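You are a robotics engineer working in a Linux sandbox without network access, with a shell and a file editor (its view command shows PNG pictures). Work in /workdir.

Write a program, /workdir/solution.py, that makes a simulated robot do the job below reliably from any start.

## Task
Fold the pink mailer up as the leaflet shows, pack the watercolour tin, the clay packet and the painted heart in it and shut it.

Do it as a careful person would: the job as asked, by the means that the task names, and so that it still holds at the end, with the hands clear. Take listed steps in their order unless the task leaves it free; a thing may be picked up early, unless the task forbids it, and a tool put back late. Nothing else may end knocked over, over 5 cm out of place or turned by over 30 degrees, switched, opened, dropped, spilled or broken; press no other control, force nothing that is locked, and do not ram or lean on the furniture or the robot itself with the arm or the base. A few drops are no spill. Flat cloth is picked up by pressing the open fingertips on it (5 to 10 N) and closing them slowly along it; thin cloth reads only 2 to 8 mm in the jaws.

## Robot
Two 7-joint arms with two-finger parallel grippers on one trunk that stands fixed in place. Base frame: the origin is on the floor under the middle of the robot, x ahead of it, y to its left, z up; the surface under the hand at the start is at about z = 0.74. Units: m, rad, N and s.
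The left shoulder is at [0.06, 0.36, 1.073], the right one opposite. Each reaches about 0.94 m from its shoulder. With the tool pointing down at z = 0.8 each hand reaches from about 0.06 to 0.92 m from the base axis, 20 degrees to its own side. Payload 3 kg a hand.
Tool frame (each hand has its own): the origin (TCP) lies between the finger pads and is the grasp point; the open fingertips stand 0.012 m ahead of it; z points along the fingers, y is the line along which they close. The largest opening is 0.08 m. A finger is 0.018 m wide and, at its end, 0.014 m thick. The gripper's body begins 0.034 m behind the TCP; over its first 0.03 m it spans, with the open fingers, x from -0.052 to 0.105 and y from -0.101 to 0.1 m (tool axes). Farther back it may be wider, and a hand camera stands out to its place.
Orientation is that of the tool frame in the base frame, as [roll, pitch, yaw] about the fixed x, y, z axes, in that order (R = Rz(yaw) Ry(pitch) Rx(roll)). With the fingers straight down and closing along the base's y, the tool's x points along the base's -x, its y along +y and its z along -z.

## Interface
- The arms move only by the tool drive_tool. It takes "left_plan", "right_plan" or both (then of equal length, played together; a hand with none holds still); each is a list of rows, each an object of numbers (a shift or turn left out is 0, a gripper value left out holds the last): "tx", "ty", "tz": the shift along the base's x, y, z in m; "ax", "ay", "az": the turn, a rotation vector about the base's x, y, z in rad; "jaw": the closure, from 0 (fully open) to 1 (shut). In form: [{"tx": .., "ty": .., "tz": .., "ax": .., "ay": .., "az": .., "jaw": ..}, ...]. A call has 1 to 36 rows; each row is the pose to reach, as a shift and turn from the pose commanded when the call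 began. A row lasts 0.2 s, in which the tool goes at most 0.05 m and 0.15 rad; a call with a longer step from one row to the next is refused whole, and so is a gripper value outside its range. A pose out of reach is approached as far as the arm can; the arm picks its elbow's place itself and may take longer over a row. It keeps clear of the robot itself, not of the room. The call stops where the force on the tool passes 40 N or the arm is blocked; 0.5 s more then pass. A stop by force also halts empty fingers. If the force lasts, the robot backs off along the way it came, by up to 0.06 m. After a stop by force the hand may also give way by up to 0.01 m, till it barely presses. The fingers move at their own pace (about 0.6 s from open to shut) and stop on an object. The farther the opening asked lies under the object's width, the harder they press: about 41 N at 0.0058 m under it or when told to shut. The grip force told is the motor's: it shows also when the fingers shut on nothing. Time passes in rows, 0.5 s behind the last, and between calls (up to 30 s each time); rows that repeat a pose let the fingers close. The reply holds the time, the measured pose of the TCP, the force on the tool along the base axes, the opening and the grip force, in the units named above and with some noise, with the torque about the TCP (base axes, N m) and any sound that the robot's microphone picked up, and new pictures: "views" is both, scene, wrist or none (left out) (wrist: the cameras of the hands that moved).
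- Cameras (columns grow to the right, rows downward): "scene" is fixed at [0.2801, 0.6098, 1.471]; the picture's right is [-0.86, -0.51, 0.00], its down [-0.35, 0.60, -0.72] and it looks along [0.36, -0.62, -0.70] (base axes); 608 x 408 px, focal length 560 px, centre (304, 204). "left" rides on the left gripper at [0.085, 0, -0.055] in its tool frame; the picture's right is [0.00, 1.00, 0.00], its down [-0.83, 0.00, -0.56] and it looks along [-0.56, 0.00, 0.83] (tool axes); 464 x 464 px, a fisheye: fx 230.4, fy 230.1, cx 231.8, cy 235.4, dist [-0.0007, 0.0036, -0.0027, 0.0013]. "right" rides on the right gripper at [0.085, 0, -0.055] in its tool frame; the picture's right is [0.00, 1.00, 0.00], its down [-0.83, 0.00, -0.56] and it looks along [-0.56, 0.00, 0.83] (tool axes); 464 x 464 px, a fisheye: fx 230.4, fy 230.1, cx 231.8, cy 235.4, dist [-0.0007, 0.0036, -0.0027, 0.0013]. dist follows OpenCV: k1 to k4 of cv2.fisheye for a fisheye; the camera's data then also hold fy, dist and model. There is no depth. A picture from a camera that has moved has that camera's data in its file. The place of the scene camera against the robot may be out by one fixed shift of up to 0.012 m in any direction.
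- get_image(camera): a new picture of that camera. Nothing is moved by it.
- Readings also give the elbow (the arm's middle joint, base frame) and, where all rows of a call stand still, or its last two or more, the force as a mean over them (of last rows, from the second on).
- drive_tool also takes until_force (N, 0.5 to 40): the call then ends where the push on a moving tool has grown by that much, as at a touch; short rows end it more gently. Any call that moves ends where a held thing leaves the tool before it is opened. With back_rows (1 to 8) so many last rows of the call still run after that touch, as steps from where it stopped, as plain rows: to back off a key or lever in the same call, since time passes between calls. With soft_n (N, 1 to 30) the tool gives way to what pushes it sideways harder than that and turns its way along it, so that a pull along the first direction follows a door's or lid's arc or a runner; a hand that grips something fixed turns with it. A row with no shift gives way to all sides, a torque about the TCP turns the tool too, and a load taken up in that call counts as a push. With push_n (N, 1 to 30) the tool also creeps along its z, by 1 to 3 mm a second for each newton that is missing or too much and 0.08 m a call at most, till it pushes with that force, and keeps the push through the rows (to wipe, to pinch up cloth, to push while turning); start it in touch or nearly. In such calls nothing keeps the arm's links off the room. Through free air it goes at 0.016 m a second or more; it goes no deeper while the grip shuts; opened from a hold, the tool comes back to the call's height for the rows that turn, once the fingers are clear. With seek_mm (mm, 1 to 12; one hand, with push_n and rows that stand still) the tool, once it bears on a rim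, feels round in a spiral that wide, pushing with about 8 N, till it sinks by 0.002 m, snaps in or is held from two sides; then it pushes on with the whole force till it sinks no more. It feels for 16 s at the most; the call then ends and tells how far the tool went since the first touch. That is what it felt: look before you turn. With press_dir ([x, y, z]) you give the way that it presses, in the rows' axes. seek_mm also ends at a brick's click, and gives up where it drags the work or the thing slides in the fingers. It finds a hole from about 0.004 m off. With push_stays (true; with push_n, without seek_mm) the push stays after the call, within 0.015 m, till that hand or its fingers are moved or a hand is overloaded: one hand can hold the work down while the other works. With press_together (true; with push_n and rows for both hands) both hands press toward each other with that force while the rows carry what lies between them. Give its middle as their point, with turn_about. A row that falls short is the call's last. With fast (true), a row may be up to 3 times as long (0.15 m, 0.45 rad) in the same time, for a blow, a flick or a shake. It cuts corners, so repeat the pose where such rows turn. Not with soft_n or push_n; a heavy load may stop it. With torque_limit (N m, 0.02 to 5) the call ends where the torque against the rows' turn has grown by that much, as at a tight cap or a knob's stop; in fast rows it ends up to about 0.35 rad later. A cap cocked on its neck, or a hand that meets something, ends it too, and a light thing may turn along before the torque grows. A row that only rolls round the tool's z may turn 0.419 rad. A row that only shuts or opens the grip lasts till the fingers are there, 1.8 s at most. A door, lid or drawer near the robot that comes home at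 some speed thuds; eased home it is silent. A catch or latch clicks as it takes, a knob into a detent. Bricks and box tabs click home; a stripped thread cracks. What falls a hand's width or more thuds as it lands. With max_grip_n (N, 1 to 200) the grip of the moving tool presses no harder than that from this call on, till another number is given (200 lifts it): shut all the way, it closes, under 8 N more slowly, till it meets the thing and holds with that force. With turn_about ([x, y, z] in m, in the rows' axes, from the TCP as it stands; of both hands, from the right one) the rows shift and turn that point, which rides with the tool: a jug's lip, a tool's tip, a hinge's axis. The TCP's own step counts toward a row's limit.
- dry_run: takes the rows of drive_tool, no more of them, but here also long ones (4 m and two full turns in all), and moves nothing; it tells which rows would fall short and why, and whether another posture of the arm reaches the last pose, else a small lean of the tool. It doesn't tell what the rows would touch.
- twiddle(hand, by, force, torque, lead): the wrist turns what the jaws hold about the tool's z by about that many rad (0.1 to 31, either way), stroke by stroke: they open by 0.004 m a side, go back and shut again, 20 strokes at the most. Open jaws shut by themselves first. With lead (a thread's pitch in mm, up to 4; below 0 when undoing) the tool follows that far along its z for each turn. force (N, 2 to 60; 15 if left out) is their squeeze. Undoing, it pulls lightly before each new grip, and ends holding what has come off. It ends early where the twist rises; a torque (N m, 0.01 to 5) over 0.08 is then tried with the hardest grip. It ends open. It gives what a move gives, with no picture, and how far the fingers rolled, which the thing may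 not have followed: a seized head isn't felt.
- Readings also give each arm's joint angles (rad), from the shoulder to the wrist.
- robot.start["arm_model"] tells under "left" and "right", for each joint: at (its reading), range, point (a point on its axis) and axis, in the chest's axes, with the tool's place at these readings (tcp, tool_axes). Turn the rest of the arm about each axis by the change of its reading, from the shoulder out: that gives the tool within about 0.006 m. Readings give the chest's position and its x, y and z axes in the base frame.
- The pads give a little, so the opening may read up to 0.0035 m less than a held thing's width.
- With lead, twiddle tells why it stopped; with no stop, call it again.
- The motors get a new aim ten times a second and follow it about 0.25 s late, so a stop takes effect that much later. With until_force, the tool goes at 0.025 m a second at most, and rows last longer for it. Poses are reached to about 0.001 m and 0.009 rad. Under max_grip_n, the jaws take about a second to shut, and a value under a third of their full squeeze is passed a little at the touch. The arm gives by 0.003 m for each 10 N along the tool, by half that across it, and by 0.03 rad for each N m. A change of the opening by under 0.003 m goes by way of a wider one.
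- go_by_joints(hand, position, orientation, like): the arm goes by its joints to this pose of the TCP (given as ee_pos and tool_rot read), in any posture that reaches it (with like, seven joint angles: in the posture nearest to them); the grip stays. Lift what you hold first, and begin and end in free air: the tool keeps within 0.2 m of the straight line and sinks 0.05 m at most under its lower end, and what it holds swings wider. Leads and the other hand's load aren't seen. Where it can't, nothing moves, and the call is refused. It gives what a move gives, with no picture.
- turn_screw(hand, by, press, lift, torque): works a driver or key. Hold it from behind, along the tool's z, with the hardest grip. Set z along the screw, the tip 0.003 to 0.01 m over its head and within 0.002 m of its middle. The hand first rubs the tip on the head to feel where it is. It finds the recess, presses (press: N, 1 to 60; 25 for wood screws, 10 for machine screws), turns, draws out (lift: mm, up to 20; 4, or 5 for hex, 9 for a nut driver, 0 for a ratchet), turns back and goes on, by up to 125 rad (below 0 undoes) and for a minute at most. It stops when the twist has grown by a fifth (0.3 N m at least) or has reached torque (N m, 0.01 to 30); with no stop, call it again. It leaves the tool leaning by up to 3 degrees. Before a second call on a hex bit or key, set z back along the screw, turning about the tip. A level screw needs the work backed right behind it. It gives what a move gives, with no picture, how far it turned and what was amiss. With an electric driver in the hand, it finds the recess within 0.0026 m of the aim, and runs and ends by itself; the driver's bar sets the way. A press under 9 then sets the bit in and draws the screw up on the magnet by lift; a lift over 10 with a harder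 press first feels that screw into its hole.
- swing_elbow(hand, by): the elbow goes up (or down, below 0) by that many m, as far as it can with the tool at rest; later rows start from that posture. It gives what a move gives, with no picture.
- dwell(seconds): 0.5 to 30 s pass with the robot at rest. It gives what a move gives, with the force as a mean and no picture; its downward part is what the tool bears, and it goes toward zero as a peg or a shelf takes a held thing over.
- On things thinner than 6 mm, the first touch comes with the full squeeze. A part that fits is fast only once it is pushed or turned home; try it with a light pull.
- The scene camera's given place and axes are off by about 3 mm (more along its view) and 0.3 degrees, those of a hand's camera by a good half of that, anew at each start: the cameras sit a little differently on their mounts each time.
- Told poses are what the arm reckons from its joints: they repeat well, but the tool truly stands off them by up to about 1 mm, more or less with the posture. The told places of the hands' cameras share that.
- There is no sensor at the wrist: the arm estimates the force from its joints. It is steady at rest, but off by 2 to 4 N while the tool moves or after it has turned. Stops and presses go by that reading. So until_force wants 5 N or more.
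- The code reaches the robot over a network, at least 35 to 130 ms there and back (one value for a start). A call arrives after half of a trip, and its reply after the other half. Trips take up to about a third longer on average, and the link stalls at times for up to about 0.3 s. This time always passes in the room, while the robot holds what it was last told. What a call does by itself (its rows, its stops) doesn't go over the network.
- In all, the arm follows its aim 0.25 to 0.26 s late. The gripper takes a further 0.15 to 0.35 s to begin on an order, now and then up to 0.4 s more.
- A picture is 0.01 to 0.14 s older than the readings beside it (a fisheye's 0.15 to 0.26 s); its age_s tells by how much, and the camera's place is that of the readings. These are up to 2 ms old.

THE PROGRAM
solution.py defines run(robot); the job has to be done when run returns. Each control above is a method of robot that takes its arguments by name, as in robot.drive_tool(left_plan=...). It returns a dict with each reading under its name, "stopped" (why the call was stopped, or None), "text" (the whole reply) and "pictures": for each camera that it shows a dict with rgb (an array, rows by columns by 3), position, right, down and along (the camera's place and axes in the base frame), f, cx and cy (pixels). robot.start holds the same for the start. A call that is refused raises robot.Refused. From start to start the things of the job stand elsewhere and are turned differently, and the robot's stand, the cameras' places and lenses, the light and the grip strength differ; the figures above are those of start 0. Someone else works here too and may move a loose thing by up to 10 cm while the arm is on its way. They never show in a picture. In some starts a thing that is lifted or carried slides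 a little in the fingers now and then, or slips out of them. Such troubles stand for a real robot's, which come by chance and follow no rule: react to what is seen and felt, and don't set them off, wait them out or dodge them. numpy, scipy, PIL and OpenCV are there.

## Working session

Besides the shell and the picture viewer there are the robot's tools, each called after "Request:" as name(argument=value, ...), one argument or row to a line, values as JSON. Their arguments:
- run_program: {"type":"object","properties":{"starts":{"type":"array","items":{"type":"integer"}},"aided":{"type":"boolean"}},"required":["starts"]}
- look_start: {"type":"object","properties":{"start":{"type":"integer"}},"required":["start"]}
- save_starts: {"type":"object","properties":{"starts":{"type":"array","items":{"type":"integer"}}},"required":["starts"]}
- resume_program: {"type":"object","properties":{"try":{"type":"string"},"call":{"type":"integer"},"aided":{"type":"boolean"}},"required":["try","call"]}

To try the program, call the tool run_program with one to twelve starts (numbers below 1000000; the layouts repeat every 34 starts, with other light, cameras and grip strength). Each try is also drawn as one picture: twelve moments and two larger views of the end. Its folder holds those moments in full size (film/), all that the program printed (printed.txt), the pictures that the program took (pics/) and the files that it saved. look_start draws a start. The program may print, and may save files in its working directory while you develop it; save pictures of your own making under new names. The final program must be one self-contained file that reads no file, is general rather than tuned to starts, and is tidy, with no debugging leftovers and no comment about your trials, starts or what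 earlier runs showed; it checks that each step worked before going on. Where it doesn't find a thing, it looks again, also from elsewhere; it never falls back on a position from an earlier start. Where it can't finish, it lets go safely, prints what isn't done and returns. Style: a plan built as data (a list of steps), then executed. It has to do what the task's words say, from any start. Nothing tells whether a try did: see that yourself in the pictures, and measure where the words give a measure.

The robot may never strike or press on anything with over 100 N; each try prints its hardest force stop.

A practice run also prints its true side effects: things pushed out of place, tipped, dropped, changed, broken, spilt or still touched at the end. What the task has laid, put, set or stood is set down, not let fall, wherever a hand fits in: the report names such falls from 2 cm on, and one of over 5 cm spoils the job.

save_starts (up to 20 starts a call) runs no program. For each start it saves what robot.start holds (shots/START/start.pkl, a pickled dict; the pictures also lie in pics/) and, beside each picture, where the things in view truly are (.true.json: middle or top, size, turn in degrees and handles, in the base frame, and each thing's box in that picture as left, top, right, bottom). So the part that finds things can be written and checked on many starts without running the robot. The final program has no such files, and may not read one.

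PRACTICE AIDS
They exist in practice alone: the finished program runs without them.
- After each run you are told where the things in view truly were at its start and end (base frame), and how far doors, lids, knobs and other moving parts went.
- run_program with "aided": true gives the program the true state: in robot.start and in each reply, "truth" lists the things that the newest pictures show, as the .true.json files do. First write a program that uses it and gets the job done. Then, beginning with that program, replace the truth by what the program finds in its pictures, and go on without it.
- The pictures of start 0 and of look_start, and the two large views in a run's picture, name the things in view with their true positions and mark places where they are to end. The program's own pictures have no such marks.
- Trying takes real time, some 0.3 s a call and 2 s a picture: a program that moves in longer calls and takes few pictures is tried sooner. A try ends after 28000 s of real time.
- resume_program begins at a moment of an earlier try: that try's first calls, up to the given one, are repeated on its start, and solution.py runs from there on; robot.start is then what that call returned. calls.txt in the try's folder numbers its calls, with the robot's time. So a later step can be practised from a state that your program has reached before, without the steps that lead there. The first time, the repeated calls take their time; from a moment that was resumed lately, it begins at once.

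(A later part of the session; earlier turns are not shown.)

```bash
cd /workdir; cat src/c_arms.py src/e_plan.py src/f_dev.py
```

```text
# ---------------------------------------------------------------- moving

DOWN = np.diag([-1.0, 1.0, -1.0])
TIP = np.array([0, 0, 12.0])
FLANK = 8.7 * X  # from a fingertip's middle to its side toward the camera
FINGER = 14.0  # a fingertip's thickness
OPEN = 80.0
UPPER_ARM_TWIST = 0.6  # rad
STIFFNESS = 2.6  # N for each mm that a pressing hand is held back


def attitude(yaw=0, lean=0, toward=0):
    """Fingers down and, at yaw 0, the camera on the robot's side; then the wrist leans toward an azimuth."""
    return turn([-sind(toward), cosd(toward), 0], lean) @ turn(Z, yaw) @ DOWN


def camera_out(s, lean):
    """Jaws along x, the wrist leaning to its own side, the camera on that side too."""
    return attitude(-90 * s, lean, 90 * s)


def camera_in(s, lean):
    return attitude(90 * s, lean, 90 * s)


def pose(point, R, opening=None, at=TIP):
    """The hand's pose that puts its point `at` on `point`."""
    return np.array(point, float) - R @ at, R, opening


def both(way):
    return {side: way(s) for side, s in SIDE.items()}


def lean_and_yaw(side, R):
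    """Splits an attitude so that steps between two attitudes turn the wrist the way it can go."""
    up = -R[:, 2]
    slant = np.hypot(up[0], up[1]) + 1e-12
    lean = np.array([-up[1], up[0], 0]) / slant * np.degrees(np.arctan2(slant, up[2]))
    spin = turn(lean, -1) @ R @ DOWN
    middle = -22 * SIDE[side]
    return lean + Z * ((np.degrees(np.arctan2(spin[1, 0], spin[0, 0])) - middle + 180) % 360 - 180 + middle)


class Arms:
    """Drives both hands through poses given in a frame that lies on the table."""

    def __init__(self, robot):
        self.robot = robot
        self.reply = robot.dwell(seconds=0.5)
        self.origin, self.axes = np.zeros(3), np.eye(3)
        self.aim = {side: self.measured(side) for side in SIDE}
        self.clicks = 0
        self.way_back = None  # while the right hand carries a gift: the poses that set it down again

    def measured(self, side):
        return (np.array(self.reply[f'{side}_ee_pos']) * 1000 - TABLE,
                Rotation.from_euler('xyz', self.reply[f'{side}_tool_rot']).as_matrix())

    def local(self, point):
        return self.axes.T @ (point - self.origin)

    def tip(self, side, at=TIP):
        place, R = self.measured(side)
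        return self.local(place + R @ at)

    def force(self, side):
        return self.axes.T @ self.reply[f'{side}_force']

    def gap(self, side):
        return self.reply[f'{side}_finger_gap'] * 1000

    def shifted(self, side, shift=(0, 0, 0), opening=None):
        place, R = self.aim[side]
        return self.local(place) + shift, self.axes.T @ R, opening

    def wait(self, seconds):
        self.reply = self.robot.dwell(seconds=seconds)

    def rows_along(self, ways, pace):
        """Cuts the ways into rows of at most `pace` mm; both hands pass their nth poses together."""
        rows = {side: [] for side in ways}
        last = {side: (self.aim[side][0], lean_and_yaw(side, self.aim[side][1])) for side in ways}
        for k in range(max(map(len, ways.values()))):
            goals = {}
            for side, way in ways.items():
                place, R, opening = way[min(k, len(way) - 1)]
                goals[side] = (self.origin + self.axes @ place, lean_and_yaw(side, self.axes @ R), opening)
            count = 1 + int(max(max(np.linalg.norm(goal[0] - last[side][0]) / pace,
                                    np.linalg.norm(goal[1] - last[side][1]) / 7.5) for side, goal in goals.items()))
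            for side, goal in goals.items():
                for place, angles in zip(*(np.linspace(a, b, count + 1)[1:] for a, b in zip(last[side], goal))):
                    rows[side].append((place, turn(angles * [1, 1, 0], 1) @ attitude(angles[2]), goal[2]))
                last[side] = goal[:2]
        return rows

    def as_plan(self, side, rows):
        start, start_R = self.aim[side]
        plan = []
        for place, R, opening in rows:
            change = [*(place - start) / 1000, *Rotation.from_matrix(R @ start_R.T).as_rotvec()]
            plan.append(dict(zip(('tx', 'ty', 'tz', 'ax', 'ay', 'az'), map(float, change))))
            if opening is not None:
                plan[-1]['jaw'] = float(np.clip(1 - opening / OPEN, 0, 1))
        return plan

    def drive(self, rows, options):
        """Makes one call and tells how many rows are dealt with; card that gives way in the jaws is no reason to stop."""
        self.reply = self.robot.drive_tool(**{f'{side}_plan': self.as_plan(side, rows[side]) for side in rows}, **options)
        self.clicks += self.reply['text'].count('click')
        self.aim.update({side: rows[side][-1][:2] for side in rows})
        stop = self.reply['stopped'] or 'a pose was out of reach' * ('out of reach' in self.reply['text'])
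        if stop:
            self.aim = {side: self.measured(side) for side in SIDE}
            slack = re.search(r'row (\d+).*left the tool', self.reply['text'])
            if slack and not self.way_back:
                return int(slack[1])
            require('until_force' in options and not slack, stop)
        return max(map(len, rows.values()))

    def move(self, left=None, right=None, pace=45, free=False, **options):
        """Takes a pose or a list of poses for each hand that moves; `free` says that they end in free air."""
        ways = {side: way if isinstance(way, list) else [way] for side, way in zip(SIDE, (left, right)) if way}
        rows = self.rows_along(ways, pace)
        while any(rows.values()):
            done = self.drive({side: rows[side][:36] for side in ways}, options)
            rows = {side: rows[side][done:] for side in ways}
        if free:
            self.aim.update({side: self.measured(side) for side in ways})

    def go(self, side, way, **options):
        self.move(**{side: way}, **options)

    def untwist(self, side):
        """Brings an arm whose shoulder has wound itself up back to its plain posture; the hand stays."""
        joints = [float(q) for q in self.reply[f'{side}_joint angles']]
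        twist = joints[2] - UPPER_ARM_TWIST
        if abs(twist) > 0.25:
            self.reply = self.robot.go_by_joints(
                hand=side, position=list(self.reply[f'{side}_ee_pos']), orientation=list(self.reply[f'{side}_tool_rot']),
                like=[joints[0] + twist, joints[1], UPPER_ARM_TWIST, *joints[3:]])
            self.aim[side] = self.measured(side)

    def put_back(self):
        """Sets a gift that is still in the hand down where it was taken."""
        way, self.way_back = self.way_back, None
        self.wait(1)
        if way and self.gap('right') > 12:
            self.go('right', [self.shifted('right', Z * max(0, 90 - self.tip('right')[2])), *way], pace=25)

    def withdraw(self, side):
        """Opens the hand and draws it out along its fingers and up."""
        opening = min(OPEN, self.gap(side) + 14)
        back = -self.shifted(side)[1][:, 2]
        rise = Z * max(0, 170 - self.tip(side)[2] - 70 * back[2])
        self.go(side, [self.shifted(side, shift, opening) for shift in [0 * Z] * 4 + [10 * back, 70 * back, 70 * back + rise]],
                pace=15, free=True, max_grip_n=200)

    def balls(self):
        """Spheres that roughly fill the hands and forearms."""
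        for side in SIDE:
            place, R = self.measured(side)
            parts = [((0, s * (self.gap(side) / 2 + y), z), r)
                     for s in (1, -1) for y, z, r in ((7, 4, 15), (12, -14, 16), (15, -30, 18))]
            parts += [((0, y, z), 27) for y in range(-84, 85, 12) for z in (-54, -90)]
            parts += [((92, 0, -65), 27), ((55, 0, -82), 20), ((-40, 0, -62), 28)]
            yield from ((place + R @ centre, radius) for centre, radius in parts)
            wrist, elbow = place - 220 * R[:, 2], np.array(self.reply[f'{side}_elbow']) * 1000 - TABLE
            yield place - 140 * R[:, 2], 58
            yield from ((centre, 85) for centre in np.linspace(wrist, elbow, 7))

    def views(self, shape, sides=tuple(SIDE)):
        self.wait(0.5)
        return [View(side, self.robot.get_image(camera=side)['pictures'][side], shape, self.balls()) for side in sides]


class Job:
    """What is known of the work so far."""

    def __init__(self, robot):
        self.arms = Arms(robot)
        self.shape = dict(FLAT)
        self.table_edge = None
        self.gifts = {}
        self.lifted = set()
        self.contents = {}

    def believe(self, shape):
        self.shape = shape
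        self.arms.origin, self.arms.axes = np.array([shape['x'], shape['y'], 0]), turn(Z, shape['floor'])

    def stand_back(self, height=190, yaw=90):
        self.arms.move(**both(lambda s: pose([-20, s * 230, height], attitude(-yaw * s, 20, 90 * s), OPEN)), free=True)
        for side in SIDE:
            self.arms.untwist(side)

    def fit(self, views, expected):
        """Finds the mailer in the views, given the angles that are expected to have changed."""
        guess = {**self.shape, **expected}
        changed = {**dict.fromkeys(expected, 12), 'x': 8, 'y': 8, 'floor': 4}
        spread = {**dict.fromkeys(['back', 'front', 'lid', 'tuck', 'left wing', 'right wing'], 3), **changed}
        shape, agreement = refine(views, search(views, guess, changed), spread)
        if agreement < 0.7:
            for _ in range(2):
                guess = search(views, guess, {'x': 22, 'y': 22, 'floor': 7})
            shape, agreement = max((shape, agreement), refine(views, search(views, guess, changed), spread), key=lambda f: f[1])
        if agreement > 0.5:
            self.believe(shape)
        return agreement

    def look(self, expected=None):
        """Takes both hands to the sides and finds the mailer, from other places if need be."""
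        for height, yaw in ((190, 90), (260, 45), (300, 110)):
            self.stand_back(height, yaw)
            if self.fit(self.arms.views(self.shape), expected or {}) > 0.5:
                return
        raise Trouble('the mailer is not to be seen as it should be')

    def let_go(self):
        for action, arguments in ((self.arms.put_back, ()), *((self.arms.withdraw, (side,)) for side in SIDE)):
            try:
                action(*arguments)
            except (Trouble, self.arms.robot.Refused) as trouble:
                print(f'Trouble while letting go: {trouble}')


# ---------------------------------------------------------------- the plan

def square(*names):
    return dict.fromkeys(names, (75, 90, 105))


def side_done(side):
    return {**square(*(f'{side} {part}' for part in ('outer', 'top', 'inner', 'front ear', 'back ear'))), **square('front', 'back')}


# What is done, the function that does it and its arguments, and the hinge angles (least, usual, most) that it must leave.
PLAN = [
    ('find the blank and the gifts', survey, (), None),
    ("slide the blank to the table's edge", slide_to_edge, (), None),
    ('start the front and back creases', start_creases, (), {'back': (12, 24, 60), 'tipped': (-9, 12, 45), 'front': (25, 42, 90)}),
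    ('raise the front wall', raise_front, (), {'front': (68, 82, 100), 'tipped': (-9, 12, 45)}),
    ('raise the back wall', raise_back, (), {'back': (68, 78, 100), 'tipped': (-9, 0, 9)}),
    ('fold the left ears in', fold_ears, ('left',), {'left front ear': (50, None, 105), 'left back ear': (50, None, 105)}),
    ('fold the right ears in', fold_ears, ('right',), {'right front ear': (50, None, 105), 'right back ear': (50, None, 105)}),
    ('fold and lock the right wall', fold_side, ('right',), side_done('right')),
    ('fold and lock the left wall', fold_side, ('left',), side_done('left')),
    ('bring the box within reach of both hands', bring_within_reach, (), None),
    ('pack the watercolour tin', pack, ('tin', 10, 24, 24), {}),
    ('pack the clay packet', pack, ('clay', 10, -22, 9), {}),
    ('pack the painted heart', pack, ('heart', 0, -30.5, -30.5), {}),
    ('fold the tuck flap', fold_tuck, (), {'tuck': (66, 78, 105)}),
    ('fold the left wing', fold_wing, ('left',), {'left wing': (58, 76, 105)}),
    ('fold the right wing', fold_wing, ('right',), {'right wing': (58, 76, 105)}),
    ('lower the wings into the box', lower_lid, (), {'lid': (26, 35, 65), **square('back', 'left wing', 'right wing')}),
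    ('tuck the lid in', shut_lid, (), {'lid': (84, 90, 120), **square('tuck')}),
]
ATTEMPTS = 4


def carry_out(job, action, arguments, result):
    action(job, *arguments)
    if result is not None:
        job.look({name: usual for name, (_, usual, _) in result.items() if usual is not None})
        for name, (least, _, most) in result.items():
            require(least <= job.shape[name] <= most, f'the {name} panel stands at {job.shape[name]:.0f} degrees')


def achieve(job, aim, action, arguments, result):
    """Carries one step out; after trouble it lets go, looks afresh and tries again."""
    for attempt in range(ATTEMPTS):
        try:
            if attempt and action is not survey:
                job.look({name: job.shape[name] for name in result or {}})
            carry_out(job, action, arguments, result)
            return True
        except (Trouble, job.arms.robot.Refused) as trouble:
            print(f'Trouble while trying to {aim}: {trouble}')
            job.let_go()
    return False


def execute(job, plan):
    for index, step in enumerate(plan):
        if not achieve(job, *step):
            print('Not done:', '; '.join(aim for aim, *_ in plan[index:]))
            return
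    print('The mailer is folded, packed and shut.')


def run(robot):
    execute(Job(robot), PLAN)
import pickle, os, json, builtins, time, traceback
np.set_printoptions(precision=1, suppress=True, linewidth=200)
def log(*a):
    with open('log.txt','a') as f: builtins.print(*a,file=f)
NAMES={'back wall':'back','front wall':'front','lid':'lid','tuck flap':'tuck'}
for _s in SIDE:
    for a,b in (('outer wall','outer'),('wall top','top'),('inner wall','inner'),('front ear','front ear'),('back ear','back ear'),('lid wing','wing')): NAMES[f'{_s} {a}']=f'{_s} {b}'
def sh(k): return ''.join(w[0] for w in k.split()).upper() if ' ' in k else k
SEEN={}
class Tap:
    def __init__(s,r): s.r=r; s.T={}; s.n=0; s.Refused=r.Refused; s.start=r.start
    def __getattr__(s,name):
        def call(**k):
            o=getattr(s.r,name)(**k); s.n+=1
            if name=='get_image':
                s.T.update({t['name']:t for t in o.get('truth',[])})
                for t in o.get('truth',[]):
                    if t['name'] in('pink mailer','watercolour tin','clay packet','painted heart','gift board'):
                        c=np.array(t['centre'])*1000; b=SEEN.get(t['name'],c); SEEN[t['name']]=c
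                        if 12<np.linalg.norm((c-b)[:2])<(125 if 'mailer' not in t['name'] else 999) and not('mailer' in t['name'] and STEP[0] in(1,9)) and not('tin' in t['name'] and STEP[0]==11) and c[2]-b[2]>-50 and STEP[0]<13: log('   MOVED',s.n,t['name'],c-b)
            else:
                s.T={}
                fr=[f for f in traceback.extract_stack() if f.name not in('call','move','go','wait','drive')][-1]
                with open('q.txt','a') as f: f.write(f"{s.n} {fr.name}:{fr.lineno} t={o['clock']} "+' | '.join(f"{np.round(np.array(o[h+'_ee_pos'])*1000-TABLE,1)} F{np.round(o[h+'_force']).astype(int)} g{o[h+'_finger_gap']*1000:.1f}" for h in SIDE)+' Q '+json.dumps([list(map(float,o[h+'_joint angles'])) for h in SIDE])+'\n')
                extra=[l for l in o['text'].split('\n') if l and not l.startswith(('left_','right_','chest','clock','left joints allow','right joints allow','stops so far'))]
                if extra and name!='dwell': log('   !!',s.n,fr.name,fr.lineno,str(extra)[:230])
            return o
        return call
def true_shape(T):
    S={NAMES[n[12:]]:t['now'] for n,t in T.items() if 'now' in t and n[12:] in NAMES}; E=[];Yw=[]; m=T.get('pink mailer')
    for n,p,a in (('back wall',(54,0),-90),('front wall',(-54,0),90),('left outer wall',(0,88.2),0),('right outer wall',(0,-88.2),180)):
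        t=T.get('pink mailer '+n)
        if t and (n=='back wall' or not m or m['tilt']<3): Yw.append((np.degrees(np.arctan2(t['axis'][1],t['axis'][0]))-a+180)%360-180); E.append((np.array(t['pivot'][:2])*1000,p))
    if Yw: S['floor']=np.mean(Yw); S['x'],S['y']=np.mean([q-turn(Z,S['floor'])[:2,:2]@p for q,p in E],0)
    if m: S['tipped']=m['tilt']
    return S
_views=Arms.views
def views(self,shape,sides=tuple(SIDE)):
    V=_views(self,shape,sides); fr=traceback.extract_stack()[-2].name
    self.rec=dict(n=self.robot.n,fn=fr,step=STEP[0],pics={v.side:v.picture for v in V},balls=list(self.balls()),shape=dict(shape),T=self.robot.T,S=true_shape(self.robot.T))
    pickle.dump(self.rec,open(f'v{self.robot.n:03d}.pkl','wb')); return V
Arms.views=views
_fit=Job.fit
def fit(self,V,expected):
    r=self.arms.rec; r['expected']=expected; pickle.dump(r,open(f"v{r['n']:03d}.pkl",'wb')); t0=time.time()
    q=_fit(self,V,expected); S=r['S']; e=self.shape
    log(f"   fit q={q:.2f} {time.time()-t0:.0f}s",' '.join(f"{sh(k)}={e[k]:.1f}"+(f"({e[k]-S[k]:+.1f})" if k in S else '') for k in('x','y','floor')),' '.join(f"{sh(k)}={e[k]:.0f}"+(f"/{S[k]:.0f}" if k in S else '') for k in ['tipped',*PANELS] if k!='floor' and (k in expected or abs(e[k]-S.get(k,e[k]))>(3 if ' ' not in k else 9))))
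    if USE_TRUTH and 'x' in S: self.believe({**e,**expected,**S}); return 1
    return q
Job.fit=fit
_fg=find_gift
def find_gift(view,name,*a):
    r=_fg(view,name,*a); t=[t for n,t in JOB[0].arms.robot.T.items() if name in n.split()]
    if a[-1]!=20: log(f'   {name}={r[0]:.2f}',*[f"e{np.linalg.norm(np.array(r[1:3])-np.array(t['centre'][:2])*1000):.0f}"+(' @%.0f,%.0f,%.0f'%tuple(JOB[0].arms.local(np.array(t['centre'])*1000-TABLE)) if a[-1]==70 else '')+(f" tilt{t['tilt']}" if t['tilt']>2 else '') for t in t])
    return r
find_gift=find_gift
STEP=[0];JOB=[0]
_bc=box_contents
def box_contents(*a):
    r=_bc(*a); log('   box',*[f'{k}:{v[0]:.0f}..{v[1]:.0f}' for k,v in r.items()],*['@%.0f,%.0f,%.0f'%tuple(JOB[0].arms.local(np.array(t['centre'])*1000-TABLE)) for n,t in JOB[0].arms.robot.T.items() if n in('watercolour tin','clay packet','painted heart')[STEP[0]-10:STEP[0]-9]]); return r
_mg=match_gift
def match_gift(v,n,c,top,*a):
    r=_mg(v,n,c,top,*a)
    if top>50: log(f'   held {r[0][0]:.2f} {r[0][1]-c[0]:.0f}')
    return r
def print(*a):
    job=JOB[0]; log('   PRINT',job.arms.robot.n,' '.join(a).split(': ',1)[-1][:110])
    if a[0].startswith('Trouble'):
        job.arms.views(job.shape); job.arms.robot.get_image(camera='scene')
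        if STEP[0] not in(10,11,12): log('     ',' '.join(f'{sh(k)}={v:.0f}' for k,v in job.arms.rec['S'].items() if abs(v)>2))
_ach=achieve
def achieve(job,aim,*a):
    i=STEP[0]=[p[0] for p in PLAN].index(aim); n=job.arms.robot.n; log(f'{i} {aim} call={n} t={job.arms.reply["clock"]}')
    with open('state.txt','a') as f: f.write(repr((n,i,{k:float(v) for k,v in job.shape.items()},job.table_edge and float(job.table_edge),{k:list(map(float,v)) for k,v in job.gifts.items()}))+'\n')
    return _ach(job,aim,*a)
def run(robot):
    job=JOB[0]=Job(Tap(robot)); first=0
    if RESUME:
        first,shape,job.table_edge,job.gifts=RESUME; job.gifts={k:np.array(v) for k,v in job.gifts.items()}; job.believe(shape)
    PRE(job)
    execute(job,PLAN[first:LAST+1]); log('END',job.arms.reply['clock'])
def PRE(job): pass
```

```bash
cd /workdir; sed -n 1,300p src/d_steps.py
```

```text
# ---------------------------------------------------------------- getting ready

PLACE_SPREAD = {'x': 20, 'y': 20, 'floor': 10}
RIGHT_SHOULDER = np.array([60, -360, 0])


def survey(job):
    """Finds the blank, the table's edge and the gifts, and how the cameras sit on the hands."""
    arms = job.arms
    arms.move(**{side: arms.shifted(side, Z * max(0, 300 - arms.tip(side)[2])) for side in SIDE}, free=True)
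    views = arms.views(FLAT)
    shape, agreement = refine(views, find_blank(views, FLAT), PLACE_SPREAD)
    if agreement < 0.6:
        arms.move(**{side: arms.shifted(side, [-40, 60 * s, 40]) for side, s in SIDE.items()}, free=True)
        raise Trouble('the blank is not in view')
    job.believe(shape)
    views = []
    for height, yaw in ((250, 10), (150, 140), (190, 70)):
        job.stand_back(height, yaw)
        views += arms.views(shape)
    shape, agreement = refine(views, shape, {**PLACE_SPREAD, **MOUNT_SPREAD})
    require(agreement > 0.75, 'the views of the blank disagree')
    job.believe(shape)
    job.table_edge = find_table_edge(views, shape)
    require(job.table_edge is not None, "the table's edge is not in view")
    for name in ('tin', 'heart'):
        score, x, y, _ = find_gift(views[1], name, (shape['x'] + 30, shape['y'] - 370), BOARD_HEIGHT + GIFT_HEIGHT, 220)
        job.gifts[name] = np.array([x, y]) if score > SURE[name] else seek_gift(job, name)[0]
    job.gifts['clay'] = (job.gifts['tin'] + job.gifts['heart']) / 2


def work_place(job):
    """Where the front wall overhangs the table's edge and the right hand has room beside the gifts."""
    y = max(120, *(place[1] + 375 for place in job.gifts.values()))
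    run_up = 1.6 * abs(job.shape['floor']) + 0.1 * abs(y - job.shape['y'])
    return np.array([np.clip(min(520, job.shape['x'] - run_up), job.table_edge + 68, job.table_edge + 96), y, 0])


def slide_to_edge(job):
    """A fingertip in the nook behind each side flap slides the blank along the table."""
    arms = job.arms

    def nook(s, clear, z):
        return np.array([54 + clear, s * (150 + clear), z])

    def finger(s, point, heading=np.eye(3)):
        return pose(point, heading @ attitude(0, lean * (s < 0), 180), 0, TIP + FLANK)

    for _ in range(3):
        before = arms.origin
        lean = np.interp(np.linalg.norm(before + arms.axes @ nook(-1, 10, 0) - RIGHT_SHOULDER), [760, 850], [0, 28])
        arms.move(**both(lambda s: finger(s, nook(s, 10, 70))), free=True)
        require(job.fit(arms.views(job.shape), {}) > 0.5, 'the blank is no longer under the hands')
        if np.linalg.norm(arms.origin - before) < 5:
            break
    arms.move(**both(lambda s: [finger(s, nook(s, 9, z)) for z in (30, 10, 4)]), free=True)
    arms.move(**both(lambda s: finger(s, nook(s, 9, -1.5))), pace=0.7)
    level = {s: arms.tip(side, TIP + FLANK)[2] + 0.7 for side, s in SIDE.items()}
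    goal, square = arms.local(work_place(job)), arms.axes.T
    arms.move(**both(lambda s: [finger(s, nook(s, clear, level[s])) for clear in (9, 9, 0)]
                     + [finger(s, goal + square @ nook(s, 0, level[s]), square)]), pace=5)
    arms.move(**{side: [arms.shifted(side, [6, 6 * s, z]) for z in (3, 80)] for side, s in SIDE.items()}, free=True)
    job.look()
    require(55 < job.shape['x'] - job.table_edge < 104 and abs(job.shape['floor']) < 6
            and job.shape['y'] > work_place(job)[1] - 20, "the blank is not at the table's edge")


def hold_down(arms, side, x, y, R, force, approach=((0, 80), (0, 40), (0, 14))):
    """Presses the card on the table with the open fingertips; `approach` gives x offsets and heights on the way down."""
    arms.go(side, [pose([x + offset, y, z], R, OPEN) for offset, z in approach], free=True)
    unloaded = arms.force(side)
    arms.go(side, pose([x, y, 2.5], R), pace=3.5)
    for _ in range(2):
        push = arms.force(side) - unloaded
        arms.go(side, arms.shifted(side, [*push[:2] / 4, -np.clip(force - push[2], -9, 9) / STIFFNESS]), pace=3)


def lift_off(arms, side):
    arms.go(side, [arms.shifted(side, z * Z) for z in (5, 10, 15, 40, 85)], free=True)


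# ---------------------------------------------------------------- front and back walls

def scoop(hinge, radius, angle, lean, depth=18, roll=0):
    """The right finger's side under the overhanging edge, which swings about a hinge; the tip stands `depth` beyond it."""
    point = [hinge - radius * cosd(angle) - HALF_CARD * sind(angle), -72, HALF_CARD + radius * sind(angle) - HALF_CARD * cosd(angle)]
    return pose(point, attitude(180, lean, 180) @ turn(X, roll), 0, TIP + FLANK - depth * Z)


def start_creases(job):
    """Lifts the overhanging edge: first with the back wall held down, then with the floor held down."""
    arms = job.arms

    def floor_at(a):
        return scoop(54, 171.5, a, 40 - 0.1 * a, roll=np.interp(a, [8, 44], [0, 22]))

    def wall_at(a):
        return scoop(-54, 64.5 + 0.04 * a * (a < 50), a, np.interp(a, [0, 70], [40, 25]))

    arms.move(left=pose([90, 70, 110], attitude(180, 12), OPEN), right=pose([-90, -200, 120], attitude(110), 0), free=True)
    hold_down(arms, 'left', 90, 70, attitude(180, 12), 15)
    arms.go('right', [pose([-140, -85, 80], attitude(170, 15, 180), 0), scoop(54, 195, 0, 40)], free=True)
    arms.go('right', [scoop(54, r, 0, 40) for r in (187, 179, 172)] + [floor_at(a) for a in [*range(4, 65, 4), 66, 66, 66]], pace=12)
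    arms.go('right', [floor_at(a) for a in range(60, -1, -6)] + [scoop(54, 180, 0, 40)], pace=20)
    lift_off(arms, 'left')
    arms.go('left', pose([18, 65, 100], attitude(180, 15)), free=True)
    hold_down(arms, 'left', 18, 65, attitude(180, 15), 22, [(0, 80), (0, 40), (0, 30)])
    arms.go('right', [wall_at(a) for a in range(0, 76, 5)] + [scoop(-54, 47, 80, 25, 0)] + [scoop(-54, 50, 92, 25, 0)] * 3, pace=8)
    arms.go('right', [scoop(-54, r, a, 25, 0) for r, a in ((50, 70), (50, 55), (75, 35))], pace=15)
    arms.go('right', pose([-130, -130, 110], attitude(160, 10, 180)), free=True)
    lift_off(arms, 'left')


def hold_flap(job, side):
    """Holds a side flap down; if the blank has rocked backward, the fingers follow the arc in which it comes down."""
    s, radius = SIDE[side], 101
    risen = radius * sind(job.shape['tipped'])
    arc = [(radius - np.sqrt(radius ** 2 - min(z, risen) ** 2), z) for z in (80, 55, 44, 34, 24, 14)]
    hold_down(job.arms, side, 0, s * 178, camera_out(s, 15), 24, arc)


def raise_front(job):
    """Bends the front wall well past upright, so that it springs back to nearly upright."""
    arms = job.arms

    def finger(x, z):
        return pose([x, -55, z], camera_out(1, 20), 0, TIP + FLANK + 13 * Y)

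    def wall_at(a):
        return finger(-54 - 50 * cosd(a) - HALF_CARD * sind(a), HALF_CARD + 50 * sind(a) - HALF_CARD * cosd(a))

    hold_flap(job, 'right')
    arms.go('left', [finger(-90, 100), finger(-120, 70), finger(-120, 45), finger(-118, 22)], free=True)
    arms.go('left', [finger(-104, 24), finger(-88, 36), finger(-72, 45)] + [wall_at(a) for a in range(90, 146, 5)], pace=8)
    arms.wait(10)
    arms.go('left', [wall_at(a) for a in range(135, 69, -10)] + [finger(-95, 50)], pace=15)
    arms.go('left', [finger(-100, 90), pose([-40, 150, 130], camera_out(1, 20))], free=True)
    lift_off(arms, 'right')


def raise_back(job):
    """Sweeps back wall, lid and tuck over together from their far end."""
    arms = job.arms

    def finger(x, z, lean=0, y=40):
        return pose([x, y, z], attitude(0, lean, 180), 0, TIP + FLANK)

    def under_edge(a, inset=3):
        return finger(56 + (226 - inset) * cosd(a) + HALF_CARD * sind(a), 226 * sind(a) - 25, np.interp(a, [20, 60], [6, 0]))

    def on_face(a):
        return finger(54 + 203 * cosd(a) + HALF_CARD * sind(a), HALF_CARD + 203 * sind(a) - HALF_CARD * cosd(a),
                      np.interp(a, [110, 140], [0, -15]))

    first = max(job.shape['back'] - 3, 15)
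    hold_flap(job, 'right')
    arms.go('left', [pose([150, 200, 200], attitude(-45), 0), finger(280, 135, 10), under_edge(first, -8)], free=True)
    arms.go('left', [under_edge(a) for a in np.arange(first, 91, 5)] + [on_face(a) for a in [*range(95, 141, 5), 143]], pace=21)
    arms.wait(10)
    arms.go('left', [on_face(a) for a in range(130, 89, -10)]
            + [under_edge(80), under_edge(70), finger(130, 260), finger(60, 270, y=220)], free=True)
    lift_off(arms, 'right')


# ---------------------------------------------------------------- ears and side walls

def fold_ears(job, side):
    """Starts each ear with one finger, then closes the jaws on both and pushes them into the box."""
    arms, s = job.arms, SIDE[side]
    R = camera_in(s, 50)

    def one(end, inward, y, z=23):
        opening = 62 - inward
        return pose([end * (56 - inward - opening / 2), s * y, z], R, opening, TIP + FLANK)

    def two(inward, y, z=23):
        return pose([0, s * y, z], R, 112 - 2 * inward, TIP + FLANK)

    above = pose([-20, s * 210, 130], attitude(0, 20, 90 * s), 76)
    arms.move(**{side: above, OTHER[side]: pose([0, -s * 178, 80], camera_out(-s, 15))}, free=True)
    hold_flap(job, OTHER[side])
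    arms.go(side, one(1, -14, 180, 80), free=True)
    for end in (1, -1):
        arms.go(side, [one(end, -14, 150), one(end, -14, 127)], pace=20, free=True)
        arms.go(side, [one(end, *place) for place in ((5, 127), (21, 122), (21, 122), (32, 113), (39, 101))], pace=8)
        arms.go(side, [one(end, 32, 118), one(end, 16, 135), one(end, 16, 150)], pace=20)
    arms.go(side, [two(16, 150), two(16, 122)], pace=20, free=True)
    arms.go(side, [two(21, 121), two(32, 113), two(39, 100), two(38, 80), two(38, 80), two(42, 64)], pace=8)
    arms.wait(8)
    arms.go(side, [two(42, 110), two(42, 150, 40)], pace=20, free=True)
    view, = arms.views(job.shape, [side])
    for ear in (f'{side} front ear', f'{side} back ear'):
        job.shape[ear] = hinge_by_edges(view, job.shape, ear)
    arms.go(side, [two(42, 190, 90), above], free=True)
    lift_off(arms, OTHER[side])


def on_front_wall(s, angle, opening, height=45, roll=0, sink=0):
    """Jaws astride the front wall near one end; `roll` tips the whole blank toward that end."""
    rolled, fulcrum = turn(X, -s * roll), s * 110 * Y
    point = np.array([-54 - height * cosd(angle), s * 55, HALF_CARD + height * sind(angle) - sink])
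    return pose(fulcrum + rolled @ (point - fulcrum), rolled @ turn(Y, angle - 90) @ camera_out(s, 25), opening)


WALL_X = -8  # where the hand works on a side wall, clear of the lid


def flap_arc(angle, radius=112):
    return 88.2 + radius * cosd(angle), radius * sind(angle)


def inner_finger(s, y, z, lean, opening=0, face=FINGER):
    """The finger nearer the box's middle, with its back (or, with face 0, its pad) at y, z."""
    return pose([WALL_X, s * y, z], attitude(0, lean, 90 * s), opening, TIP - s * (opening / 2 + face) * Y)


def raise_side(job, side):
    """With the front wall held upright by the other hand, gets under the flap, stands it up and bends it over the ears."""
    arms, s, other = job.arms, SIDE[side], OTHER[side]
    front = job.shape['front']

    def under(y, z):
        return pose([WALL_X, s * y, z], camera_in(s, 50), 0, TIP + FLANK)

    arms.move(**{other: on_front_wall(-s, front, 36, 110), side: pose([0, s * 230, 130], attitude(0, 20, 90 * s), 0)}, free=True)
    arms.move(**{other: on_front_wall(-s, front, 36), side: under(232, 70)}, free=True)
    arms.go(other, [on_front_wall(-s, front, opening) for opening in (26, 16, 8, 0, 0)])
    require(1 < arms.gap(other) < 6, 'the fingers missed the front wall')
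    arms.move(**{other: [on_front_wall(-s, a, 0, sink=1) for a in np.linspace(front, 87, 4)]
                 + [on_front_wall(-s, 87, 0, roll=roll) for roll in range(1, 8)], side: [under(232, 70)] * 10 + [under(232, 22)]}, pace=20)
    arms.go(side, under(204, 22), pace=10)
    arms.go(other, [on_front_wall(-s, 87, 0, roll=roll, sink=1) for roll in (6, 4, 2, 0)])
    arms.go(side, [under(*flap_arc(a)) for a in range(15, 76, 6)], pace=15)
    arms.go(side, [under(*flap_arc(60)), under(*flap_arc(45)), under(230, 90), inner_finger(s, 215, 70, 45)], pace=25)
    arms.go(side, [inner_finger(s, *flap_arc(a, np.interp(a, [54, 90], [112, 100])), 45, np.interp(a, [48, 84], [0, 74]))
                   for a in range(30, 91, 6)], pace=15)
    arms.go(side, [inner_finger(s, y, 99, 45, opening) for y, opening in ((84, 70), (78, 66), (72, 62), (65, 58), (52, 58))], pace=7)
    arms.go(side, inner_finger(s, 48, 81, 45, 62, face=0), pace=8)


def lock_side(arms, side):
    """Rolls the inner wall down between the jaws, squeezes the double wall and presses its tabs into the floor."""
    s = SIDE[side]

    def rolling(slope, reach, lean):
        y, z = 81.3 - reach * cosd(slope) - HALF_CARD * sind(slope), 64.5 - reach * sind(slope) + HALF_CARD * cosd(slope)
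        return inner_finger(s, y, z, lean, (91 - y) / cosd(lean), face=0)

    def nipping(width, lean, opening):
        return pose([WALL_X, s * 89.7, 27], attitude(0, lean, 90 * s), opening, TIP + s * width / 2 * Y)

    def astride(z, opening=0):
        return pose([WALL_X, s * 84.7, z], DOWN, opening)

    arms.clicks = 0
    arms.go(side, [rolling(-10, 38, 40), rolling(0, 38, 40)]
            + [rolling(slope, 36, lean) for slope, lean in ((10, 35), (20, 30), (25, 20), (35, 15), (45, 10), (55, 5))], pace=8)
    arms.go(side, [rolling(62, 38, 0), rolling(68, 39, 0), rolling(73, 40, 0)], pace=5)
    for _ in range(3):
        arms.go(side, [nipping(width, lean, width) for width, lean in ((19, 2), (16, 4), (13, 6))], pace=5, max_grip_n=200)
        for _ in range(4):
            arms.go(side, [nipping(10, lean, 0) for lean in (7, 7, 7, 7, 3, 0)], pace=5)
            if arms.gap(side) < 10.5:
                break
        arms.go(side, [astride(27)] * 3 + [astride(17)], pace=1.5, max_grip_n=5)
        if arms.clicks:
            break
        arms.go(side, astride(27), pace=3)
    require(arms.clicks, 'the tabs did not click home')
    arms.go(side, [astride(12)] * 3, pace=1.5)
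    arms.go(side, [astride(12 - np.clip((29 - arms.force(side)[2]) / STIFFNESS, 0, 5))] * 15, pace=1)
    arms.go(side, [astride(28, 40)] * 3
            + [astride(74, 40), pose([WALL_X, s * 200, 130], DOWN, 40)], pace=20, free=True, max_grip_n=200)


def fold_side(job, side):
    """Stands a side wall up and locks it, while the other hand keeps the back wall upright by the lid."""
    arms, other = job.arms, OTHER[side]
    s = SIDE[other]

    def behind_lid(x, z):
        return pose([x, s * 50, z], camera_out(s, 25), OPEN, TIP + s * OPEN / 2 * Y)

    raise_side(job, side)
    if job.shape[f'{other} outer'] > 80:
        lock_side(arms, side)
        release_front_wall(arms, other)
        return
    release_front_wall(arms, other)
    arms.go(other, [behind_lid(-30, 250), behind_lid(150, 250), behind_lid(150, 192)], free=True)
    arms.go(other, [behind_lid(120, 192), behind_lid(80, 203), behind_lid(48, 205)], pace=8)
    lock_side(arms, side)
    arms.go(other, [arms.shifted(other, shift) for shift in ([30, 0, 0], [30, 0, 60], [-80, s * 150, 60])], pace=25, free=True)


def release_front_wall(arms, side):
    s = SIDE[side]
    arms.go(side, [on_front_wall(s, 87, opening) for opening in (10, 20, 30, 36, 36)] + [on_front_wall(s, 84, 36, 110)],
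            pace=25, free=True)
```

```bash
cd /workdir; sed -n 301,571p src/d_steps.py
```

```text
# ---------------------------------------------------------------- packing

def bring_within_reach(job):
    """Pushes the box to the right if it stands too far over for the right arm."""
    arms = job.arms
    farthest = min(215, RIGHT_SHOULDER[1] + np.sqrt(728 ** 2 - (job.shape['x'] - RIGHT_SHOULDER[0]) ** 2))
    if job.shape['y'] > farthest:
        def beside(y, z=25):
            return pose([0, y, z], camera_in(1, 55), 70, TIP + FLANK)

        end = 90 - (job.shape['y'] - farthest + 20)
        arms.go('left', [pose([-20, 210, 130], attitude(0, 20, 90), 70), beside(170, 80), beside(110)], free=True)
        arms.go('left', beside(end), pace=8)
        arms.go('left', [beside(end + 20), beside(end + 90, 80), pose([-20, end + 130, 130], attitude(0, 20, 90))], free=True)
        x, y, _ = arms.origin + arms.axes[:, 1] * (end - 90)
        job.believe({**job.shape, 'x': x, 'y': y})
        job.look()
        require(job.shape['y'] < farthest, 'the box is too far to the left')


def seek_gift(job, name):
    """Looks for a gift where it first lay, then round about; gives its place and turn in the room and its ground's height."""
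    arms = job.arms
    home = job.gifts.get(name, arms.origin[:2] + [60, -370])
    for centre in (home, arms.origin[:2] + [20, -220], arms.origin[:2] + [160, -280], home - [60, 60]):
        for _ in range(2):
            x, y, z = arms.local(np.array([*centre, 150]))
            arms.go('right', pose([x, min(y + 30, -160), z], attitude(90), 66), free=True)
            view, = arms.views(job.shape, ['right'])
            score, *place, _ = find_gift(view, name, centre, BOARD_HEIGHT + GIFT_HEIGHT, 130)
            if score > SURE[name] and np.linalg.norm(place - centre) < 70:
                ground = ground_under(view, place)
                _, *place, angle = find_gift(view, name, place, ground + GIFT_HEIGHT, 20)
                return place, angle, ground
            if score < 0.75 * SURE[name]:
                break
            centre = np.array(place)
    raise Trouble(f'the {name} is not to be found')


def across(job, place, angle, z, opening, overhang=0, lean=0):
    """The right hand's pose with its jaws across a gift's width."""
    yaw = (angle - job.shape['floor'] + 135) % 180 - 45
    return pose(job.arms.local(np.array([*place, z])), attitude(yaw, lean, yaw + 180), opening, TIP - overhang * X)


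def clear_of_box(place, R, _):
    """Whether the right hand's body and camera keep off the box and off the wing that stands out from its lid."""
    body = [(x, y, z) for x in (-22, 22) for y in range(-105, 106, 15) for z in (-34, -68, -103)]
    x, y, z = (place + np.array(body + [(-52, 0, -44), (105, 0, -50)]) @ R.T).T
    return not np.any((abs(x) < 66) & (y > -98) & (z < 74) | (abs(x - 64) < 22) & (y > -np.interp(z, [66, 110], [98, 138])))


def close_on(arms, name, grip, ground, span):
    """Takes a gift by its upper half, to hang below the fingertips; False if a finger lands on its neighbour."""
    opening = min(span + 12, OPEN)
    arms.go('right', grip(ground + 22, opening), pace=10, free=True)
    arms.go('right', grip(ground + 8, opening), pace=5, free=True, until_force=9)
    if arms.tip('right')[2] > ground + 11:
        arms.go('right', grip(ground + 60, opening), pace=20, free=True)
        return False
    arms.go('right', [grip(ground + 8, 0)] * 3, max_grip_n=25)
    require(abs(arms.gap('right') - span) < 5, f'the fingers missed the {name}')
    arms.way_back = [grip(z, 0) for z in (90, ground + 14, ground + 9)]
    return True


def pick_up(job, name, overhang):
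    """False if the hand has no room to take the gift across its width."""
    arms = job.arms
    place, angle, ground = seek_gift(job, name)

    def grip(z, opening):
        return across(job, place, angle, z, opening, overhang)

    if not clear_of_box(*grip(ground + 8, 66)):
        return False
    arms.go('right', [grip(150, 66), grip(ground + 44, 66)], free=True)
    view, = arms.views(job.shape, ['right'])
    score, *place, angle = match_gift(view, name, place, ground + GIFT_HEIGHT, 12, angle + np.arange(-8, 9, 2), 0.5)[0]
    require(score > SURE[name], f'the {name} is no longer under the hand')
    if not close_on(arms, name, grip, ground, GIFT_SIZES[name][0]):
        return False
    job.lifted.add(name)
    arms.go('right', [grip(ground + 19, 0), grip(50, 0)], free=True)
    return True


def move_into_open(job, name):
    """Takes a gift that lies too near the box or another gift by its ends, or leaning away, and puts it back on the board."""
    arms = job.arms
    place, angle, ground = seek_gift(job, name)
    ways = [(ends, lean) for ends, lean in ((1, 0), (1, 25), (0, 25))
            if clear_of_box(*across(job, place, angle + 90 * ends, ground + 8, OPEN, lean=lean))]
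    require(ways, f'the {name} lies too near the box')
    ends, lean = ways[0]
    goal = job.gifts[name] + [20, 0]

    def grip(z, opening, where=place):
        return across(job, where, angle + 90 * ends, z, opening, lean=lean)

    arms.go('right', [grip(150, OPEN, np.subtract(place, [0, 70])), grip(60, OPEN, np.subtract(place, [0, 15]))], free=True)
    require(close_on(arms, name, grip, ground, GIFT_SIZES[name][ends]), f'there is no room round the {name}')
    arms.go('right', [grip(40, 0), grip(40, 0, goal), grip(BOARD_HEIGHT + 14, 0, goal), grip(BOARD_HEIGHT + 8.5, 0, goal)], pace=25)
    arms.way_back = None
    arms.go('right', [grip(BOARD_HEIGHT + 8.5, OPEN, goal)] * 4 + [grip(100, OPEN, goal)], free=True, max_grip_n=200)


def look_into_box(job):
    arms = job.arms
    beside = pose([WALL_X, -170, 130], DOWN, OPEN)
    arms.go('right', [beside] * bool(arms.tip('right')[1] < -100) + [pose([10, 0, 100], DOWN, OPEN)], pace=25, free=True)
    view, = arms.views(job.shape, ['right'])
    job.contents = box_contents(view, arms.origin, arms.axes)
    arms.go('right', beside, free=True)
    return job.contents


def berth(contents, width, entry, slot):
    """Entry and slot as planned if that floor is free, else on other free floor, else on top of the middlemost gift."""
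    def room(y):
        return min((max(first - y, y - last) for first, last in contents.values()), default=np.inf) - width / 2

    if room(entry) > -2:
        return entry, slot, False
    limit = 50 - width / 2
    y = max(np.linspace(-limit, limit, 31), key=room)
    stacked = room(y) < 2
    if stacked:
        y = np.clip(min(map(np.mean, contents.values()), key=abs), -limit, limit)
    return y, y, stacked


def slide_in_hand(job, name, top):
    """How far a held gift lies along the jaws from where its top should be, beyond what does no harm."""
    arms = job.arms
    view, = arms.views(job.shape, ['right'])
    *meant, height = arms.origin + arms.axes @ top
    score, *seen, _ = match_gift(view, name, meant, height, 24, job.shape['floor'] + np.array([-90, 90]), 1)[0]
    slid = np.subtract(seen, meant) @ arms.axes[:2, 0] * (score > SURE[name])
    return np.clip(slid - np.clip(slid, -5, 5), -12, 20)


def pack(job, name, overhang, entry, slot):
    """Lowers a gift into the box at y = entry and moves it to y = slot, which closes up the row."""
    arms, width, x = job.arms, GIFT_SIZES[name][0], WALL_X

    def in_box(y, z, opening=0):
        return pose([x, y, z], DOWN, opening)

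    if name in job.lifted and name in look_into_box(job):
        return
    if not pick_up(job, name, overhang):
        move_into_open(job, name)
        require(pick_up(job, name, overhang), f'there is no room to take the {name}')
    entry, slot, stacked = berth(job.contents, width, entry, slot)
    arms.go('right', in_box(-210, 50), free=True)
    x -= slide_in_hand(job, name, [x + overhang, -210, 58])
    require(abs(arms.gap('right') - width) < 5, f'the {name} slipped in the fingers')
    arms.go('right', [in_box(-140, 86), in_box(min(entry, -15), 86), in_box(entry, 52)], pace=32)
    arms.go('right', [in_box(entry, z) for z in (40, 29, 22.5)], pace=15, **({'until_force': 8} if stacked else {}))
    if slot != entry:
        arms.go('right', [in_box(slot, 22.5)] * 3 + [in_box(slot - 0.7, 22.5)], pace=4)
    arms.way_back = None
    arms.go('right', [arms.shifted('right', opening=width + 4)] * 2 + [in_box(slot, 100, width + 4)], pace=25, free=True, max_grip_n=200)
    require(name in look_into_box(job), f'the {name} is not to be seen in the box')


# ---------------------------------------------------------------- the lid

def lid_slope(shape):
    """How far the lid has come forward from upright."""
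    return shape['lid'] + shape['back'] - 90


def on_lid(shape, slope, along, inward, y):
    """A point that goes with the lid: `along` it from its hinge and `inward` from its middle plane."""
    hinge = np.array([54 + 63 * cosd(shape['back']), y, HALF_CARD + 63 * sind(shape['back'])])
    return hinge + turn(Y, -slope) @ [-inward, 0, along]


def fold_tuck(job):
    """The left hand holds the lid by its flat wing and the right one bends the tuck over."""
    arms, shape, slope = job.arms, job.shape, lid_slope(job.shape)

    def on_wing(opening, y=111, along=60):
        return pose(on_lid(shape, slope, along, 0, y), turn(Y, -slope) @ camera_out(1, 60), opening)

    def near_crease(along, inward, y=45, face=FINGER):
        return pose(on_lid(shape, slope, 105 + along, inward, y), camera_out(-1, 25), 0, TIP + FLANK + face * Y)

    def tuck_at(a):
        over = a + slope > 90
        reach = np.interp(a + slope, [0, 70, 110], [46, 50, 76]) - 2 * FINGER * over
        return near_crease(reach * cosd(a) + HALF_CARD * sind(a), reach * sind(a) - HALF_CARD * cosd(a), face=-FINGER if over else FINGER)

    arms.move(left=[pose([40, 230, 160], camera_out(1, 30), 50), on_wing(50, 160), on_wing(50)],
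              right=[near_crease(100, 50, -150), near_crease(100, -20, 0), near_crease(50, -20)], free=True)
    arms.go('left', [on_wing(opening) for opening in (35, 20, 8, 0, 0)] + [on_wing(0, along=58.5)])
    require(1 < arms.gap('left') < 6, 'the fingers missed the wing')
    arms.go('right', [tuck_at(a) for a in range(0, 136, 5)], pace=10)
    arms.wait(4)
    arms.go('right', [tuck_at(a) for a in (115, 100, 90)] + [near_crease(50, 65), near_crease(60, 65, -120)], pace=25, free=True)
    arms.go('left', [on_wing(30)] * 3 + [on_wing(30, 165, 70)], free=True)


def fold_wing(job, side):
    """The other hand clamps the lid across the folded tuck while this one bends the wing in."""
    arms, shape, slope = job.arms, job.shape, lid_slope(job.shape)
    s, other = SIDE[side], OTHER[side]

    def clamp(rise, opening, y=20):
        pitch = turn(Y, 0.6 * (90 - slope - shape['tuck']))
        return pose(on_lid(shape, slope, 105, 0, -s * y) + pitch @ [-28, 0, rise], pitch @ camera_out(-s, 25), opening)

    def finger(inward, y, along=68, face=0):
        return pose(on_lid(shape, slope, along, inward, s * y), camera_out(s, 60), 0, TIP - FLANK + s * face * Y)

    def wing_at(a):
        reach = np.interp(a, [0, 60, 105], [38, 42, 66]) - 2 * FINGER * (a > 90)
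        return finger(reach * sind(a) - HALF_CARD * cosd(a), 77 + reach * cosd(a) + HALF_CARD * sind(a), face=FINGER if a > 90 else -FINGER)

    arms.move(**{other: [clamp(50, OPEN, 170), clamp(50, OPEN), clamp(-5, OPEN)], side: [finger(20, 190, 90), finger(-30, 170), finger(-30, 118)]},
              free=True)
    arms.go(other, [clamp(-5, opening) for opening in (72, 64, 58, 53, 53, 53)] + [clamp(-7, 53)])
    require(arms.gap(other) > 54.5, 'the fingers missed the tuck')
    arms.go(side, [wing_at(a) for a in range(0, 131, 5)], pace=10)
    arms.wait(8)
    arms.go(side, [wing_at(110), wing_at(95), finger(44, 115, 75), finger(44, 150, 90)], pace=18, free=True)
    arms.go(other, [clamp(-5, OPEN)] * 3 + [clamp(50, OPEN, 40), clamp(55, OPEN, 170)], free=True)


def lower_lid(job):
    """A fingertip on each wing holds it in and swings the lid forward till the wings are in the box."""
    arms, upright = job.arms, lid_slope(job.shape)

    def on_wing(s, slope, y=73, along=80.5):
        shape = {**job.shape, 'back': np.interp(slope, [0, 30], [job.shape['back'], 90])}
        return pose(on_lid(shape, slope, along, 0, s * y), camera_out(s, 30), 0, TIP - FLANK)

    arms.move(**both(lambda s: [on_wing(s, 8, 130, 95), on_wing(s, 8, 110, 82)]), free=True)
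    arms.move(**both(lambda s: [on_wing(s, upright + 4, 88, 82), on_wing(s, upright, 81, 82), on_wing(s, upright, 73, 82)]), pace=4)
    arms.move(**both(lambda s: [on_wing(s, a) for a in np.arange(upright, 67, 3)]))
    arms.wait(6)
    arms.move(**both(lambda s: [on_wing(s, a) for a in range(62, 44, -4)] + [on_wing(s, 45, 90), on_wing(s, 35, 130)]), pace=15, free=True)


def shut_lid(job):
    """Squeezes tuck and lid together like a roof, leads the tuck in behind the front wall and presses the lid home."""
    arms, shape = job.arms, job.shape
    first = np.clip(lid_slope(shape) + 4, 36, 44)

    def roof(slope, tuck, slack=0, rise=0):
        front = on_lid(shape, slope, 105 + 44 * cosd(tuck) + HALF_CARD * sind(tuck), 44 * sind(tuck) - HALF_CARD * cosd(tuck), 0)
        span = on_lid(shape, slope, 53, -HALF_CARD, 0) - front
        return pose(front + span / 2 + rise * Z, attitude(90, np.degrees(np.arctan2(span[2], span[0])), 180), np.linalg.norm(span) + slack)

    def pressing(slope, opening, lean=0):
        return pose(on_lid(shape, slope, 53, -HALF_CARD, 0), attitude(90, lean, 180), opening, TIP - opening / 2 * Y)

    arms.go('right', [roof(first, 80, 10, rise) for rise in (90, 35)], free=True)
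    arms.go('right', [roof(first, 80, 10), roof(first, 80)], pace=6)
    arms.go('right', [roof(first + k, tuck) for k, tuck in ((1, 88), (2, 96), (2, 96), (3, 104), (4, 112), (4, 118))])
    arms.go('right', [roof(slope, 118) for slope in np.linspace(first + 5, 64, 10)])
    arms.go('right', [pressing(66, 52, 18), pressing(68, 52, 9), pressing(70, 52), pressing(74, 53), pressing(78, 56)]
            + [pressing(slope, 60) for slope in (82, 84, 86, 88, 90, 91, 92, 93, 94, 95, 95, 95)])
    arms.wait(20)
    arms.go('right', [arms.shifted('right', z * Z) for z in (5, 12, 25, 45, 110)], free=True)
```

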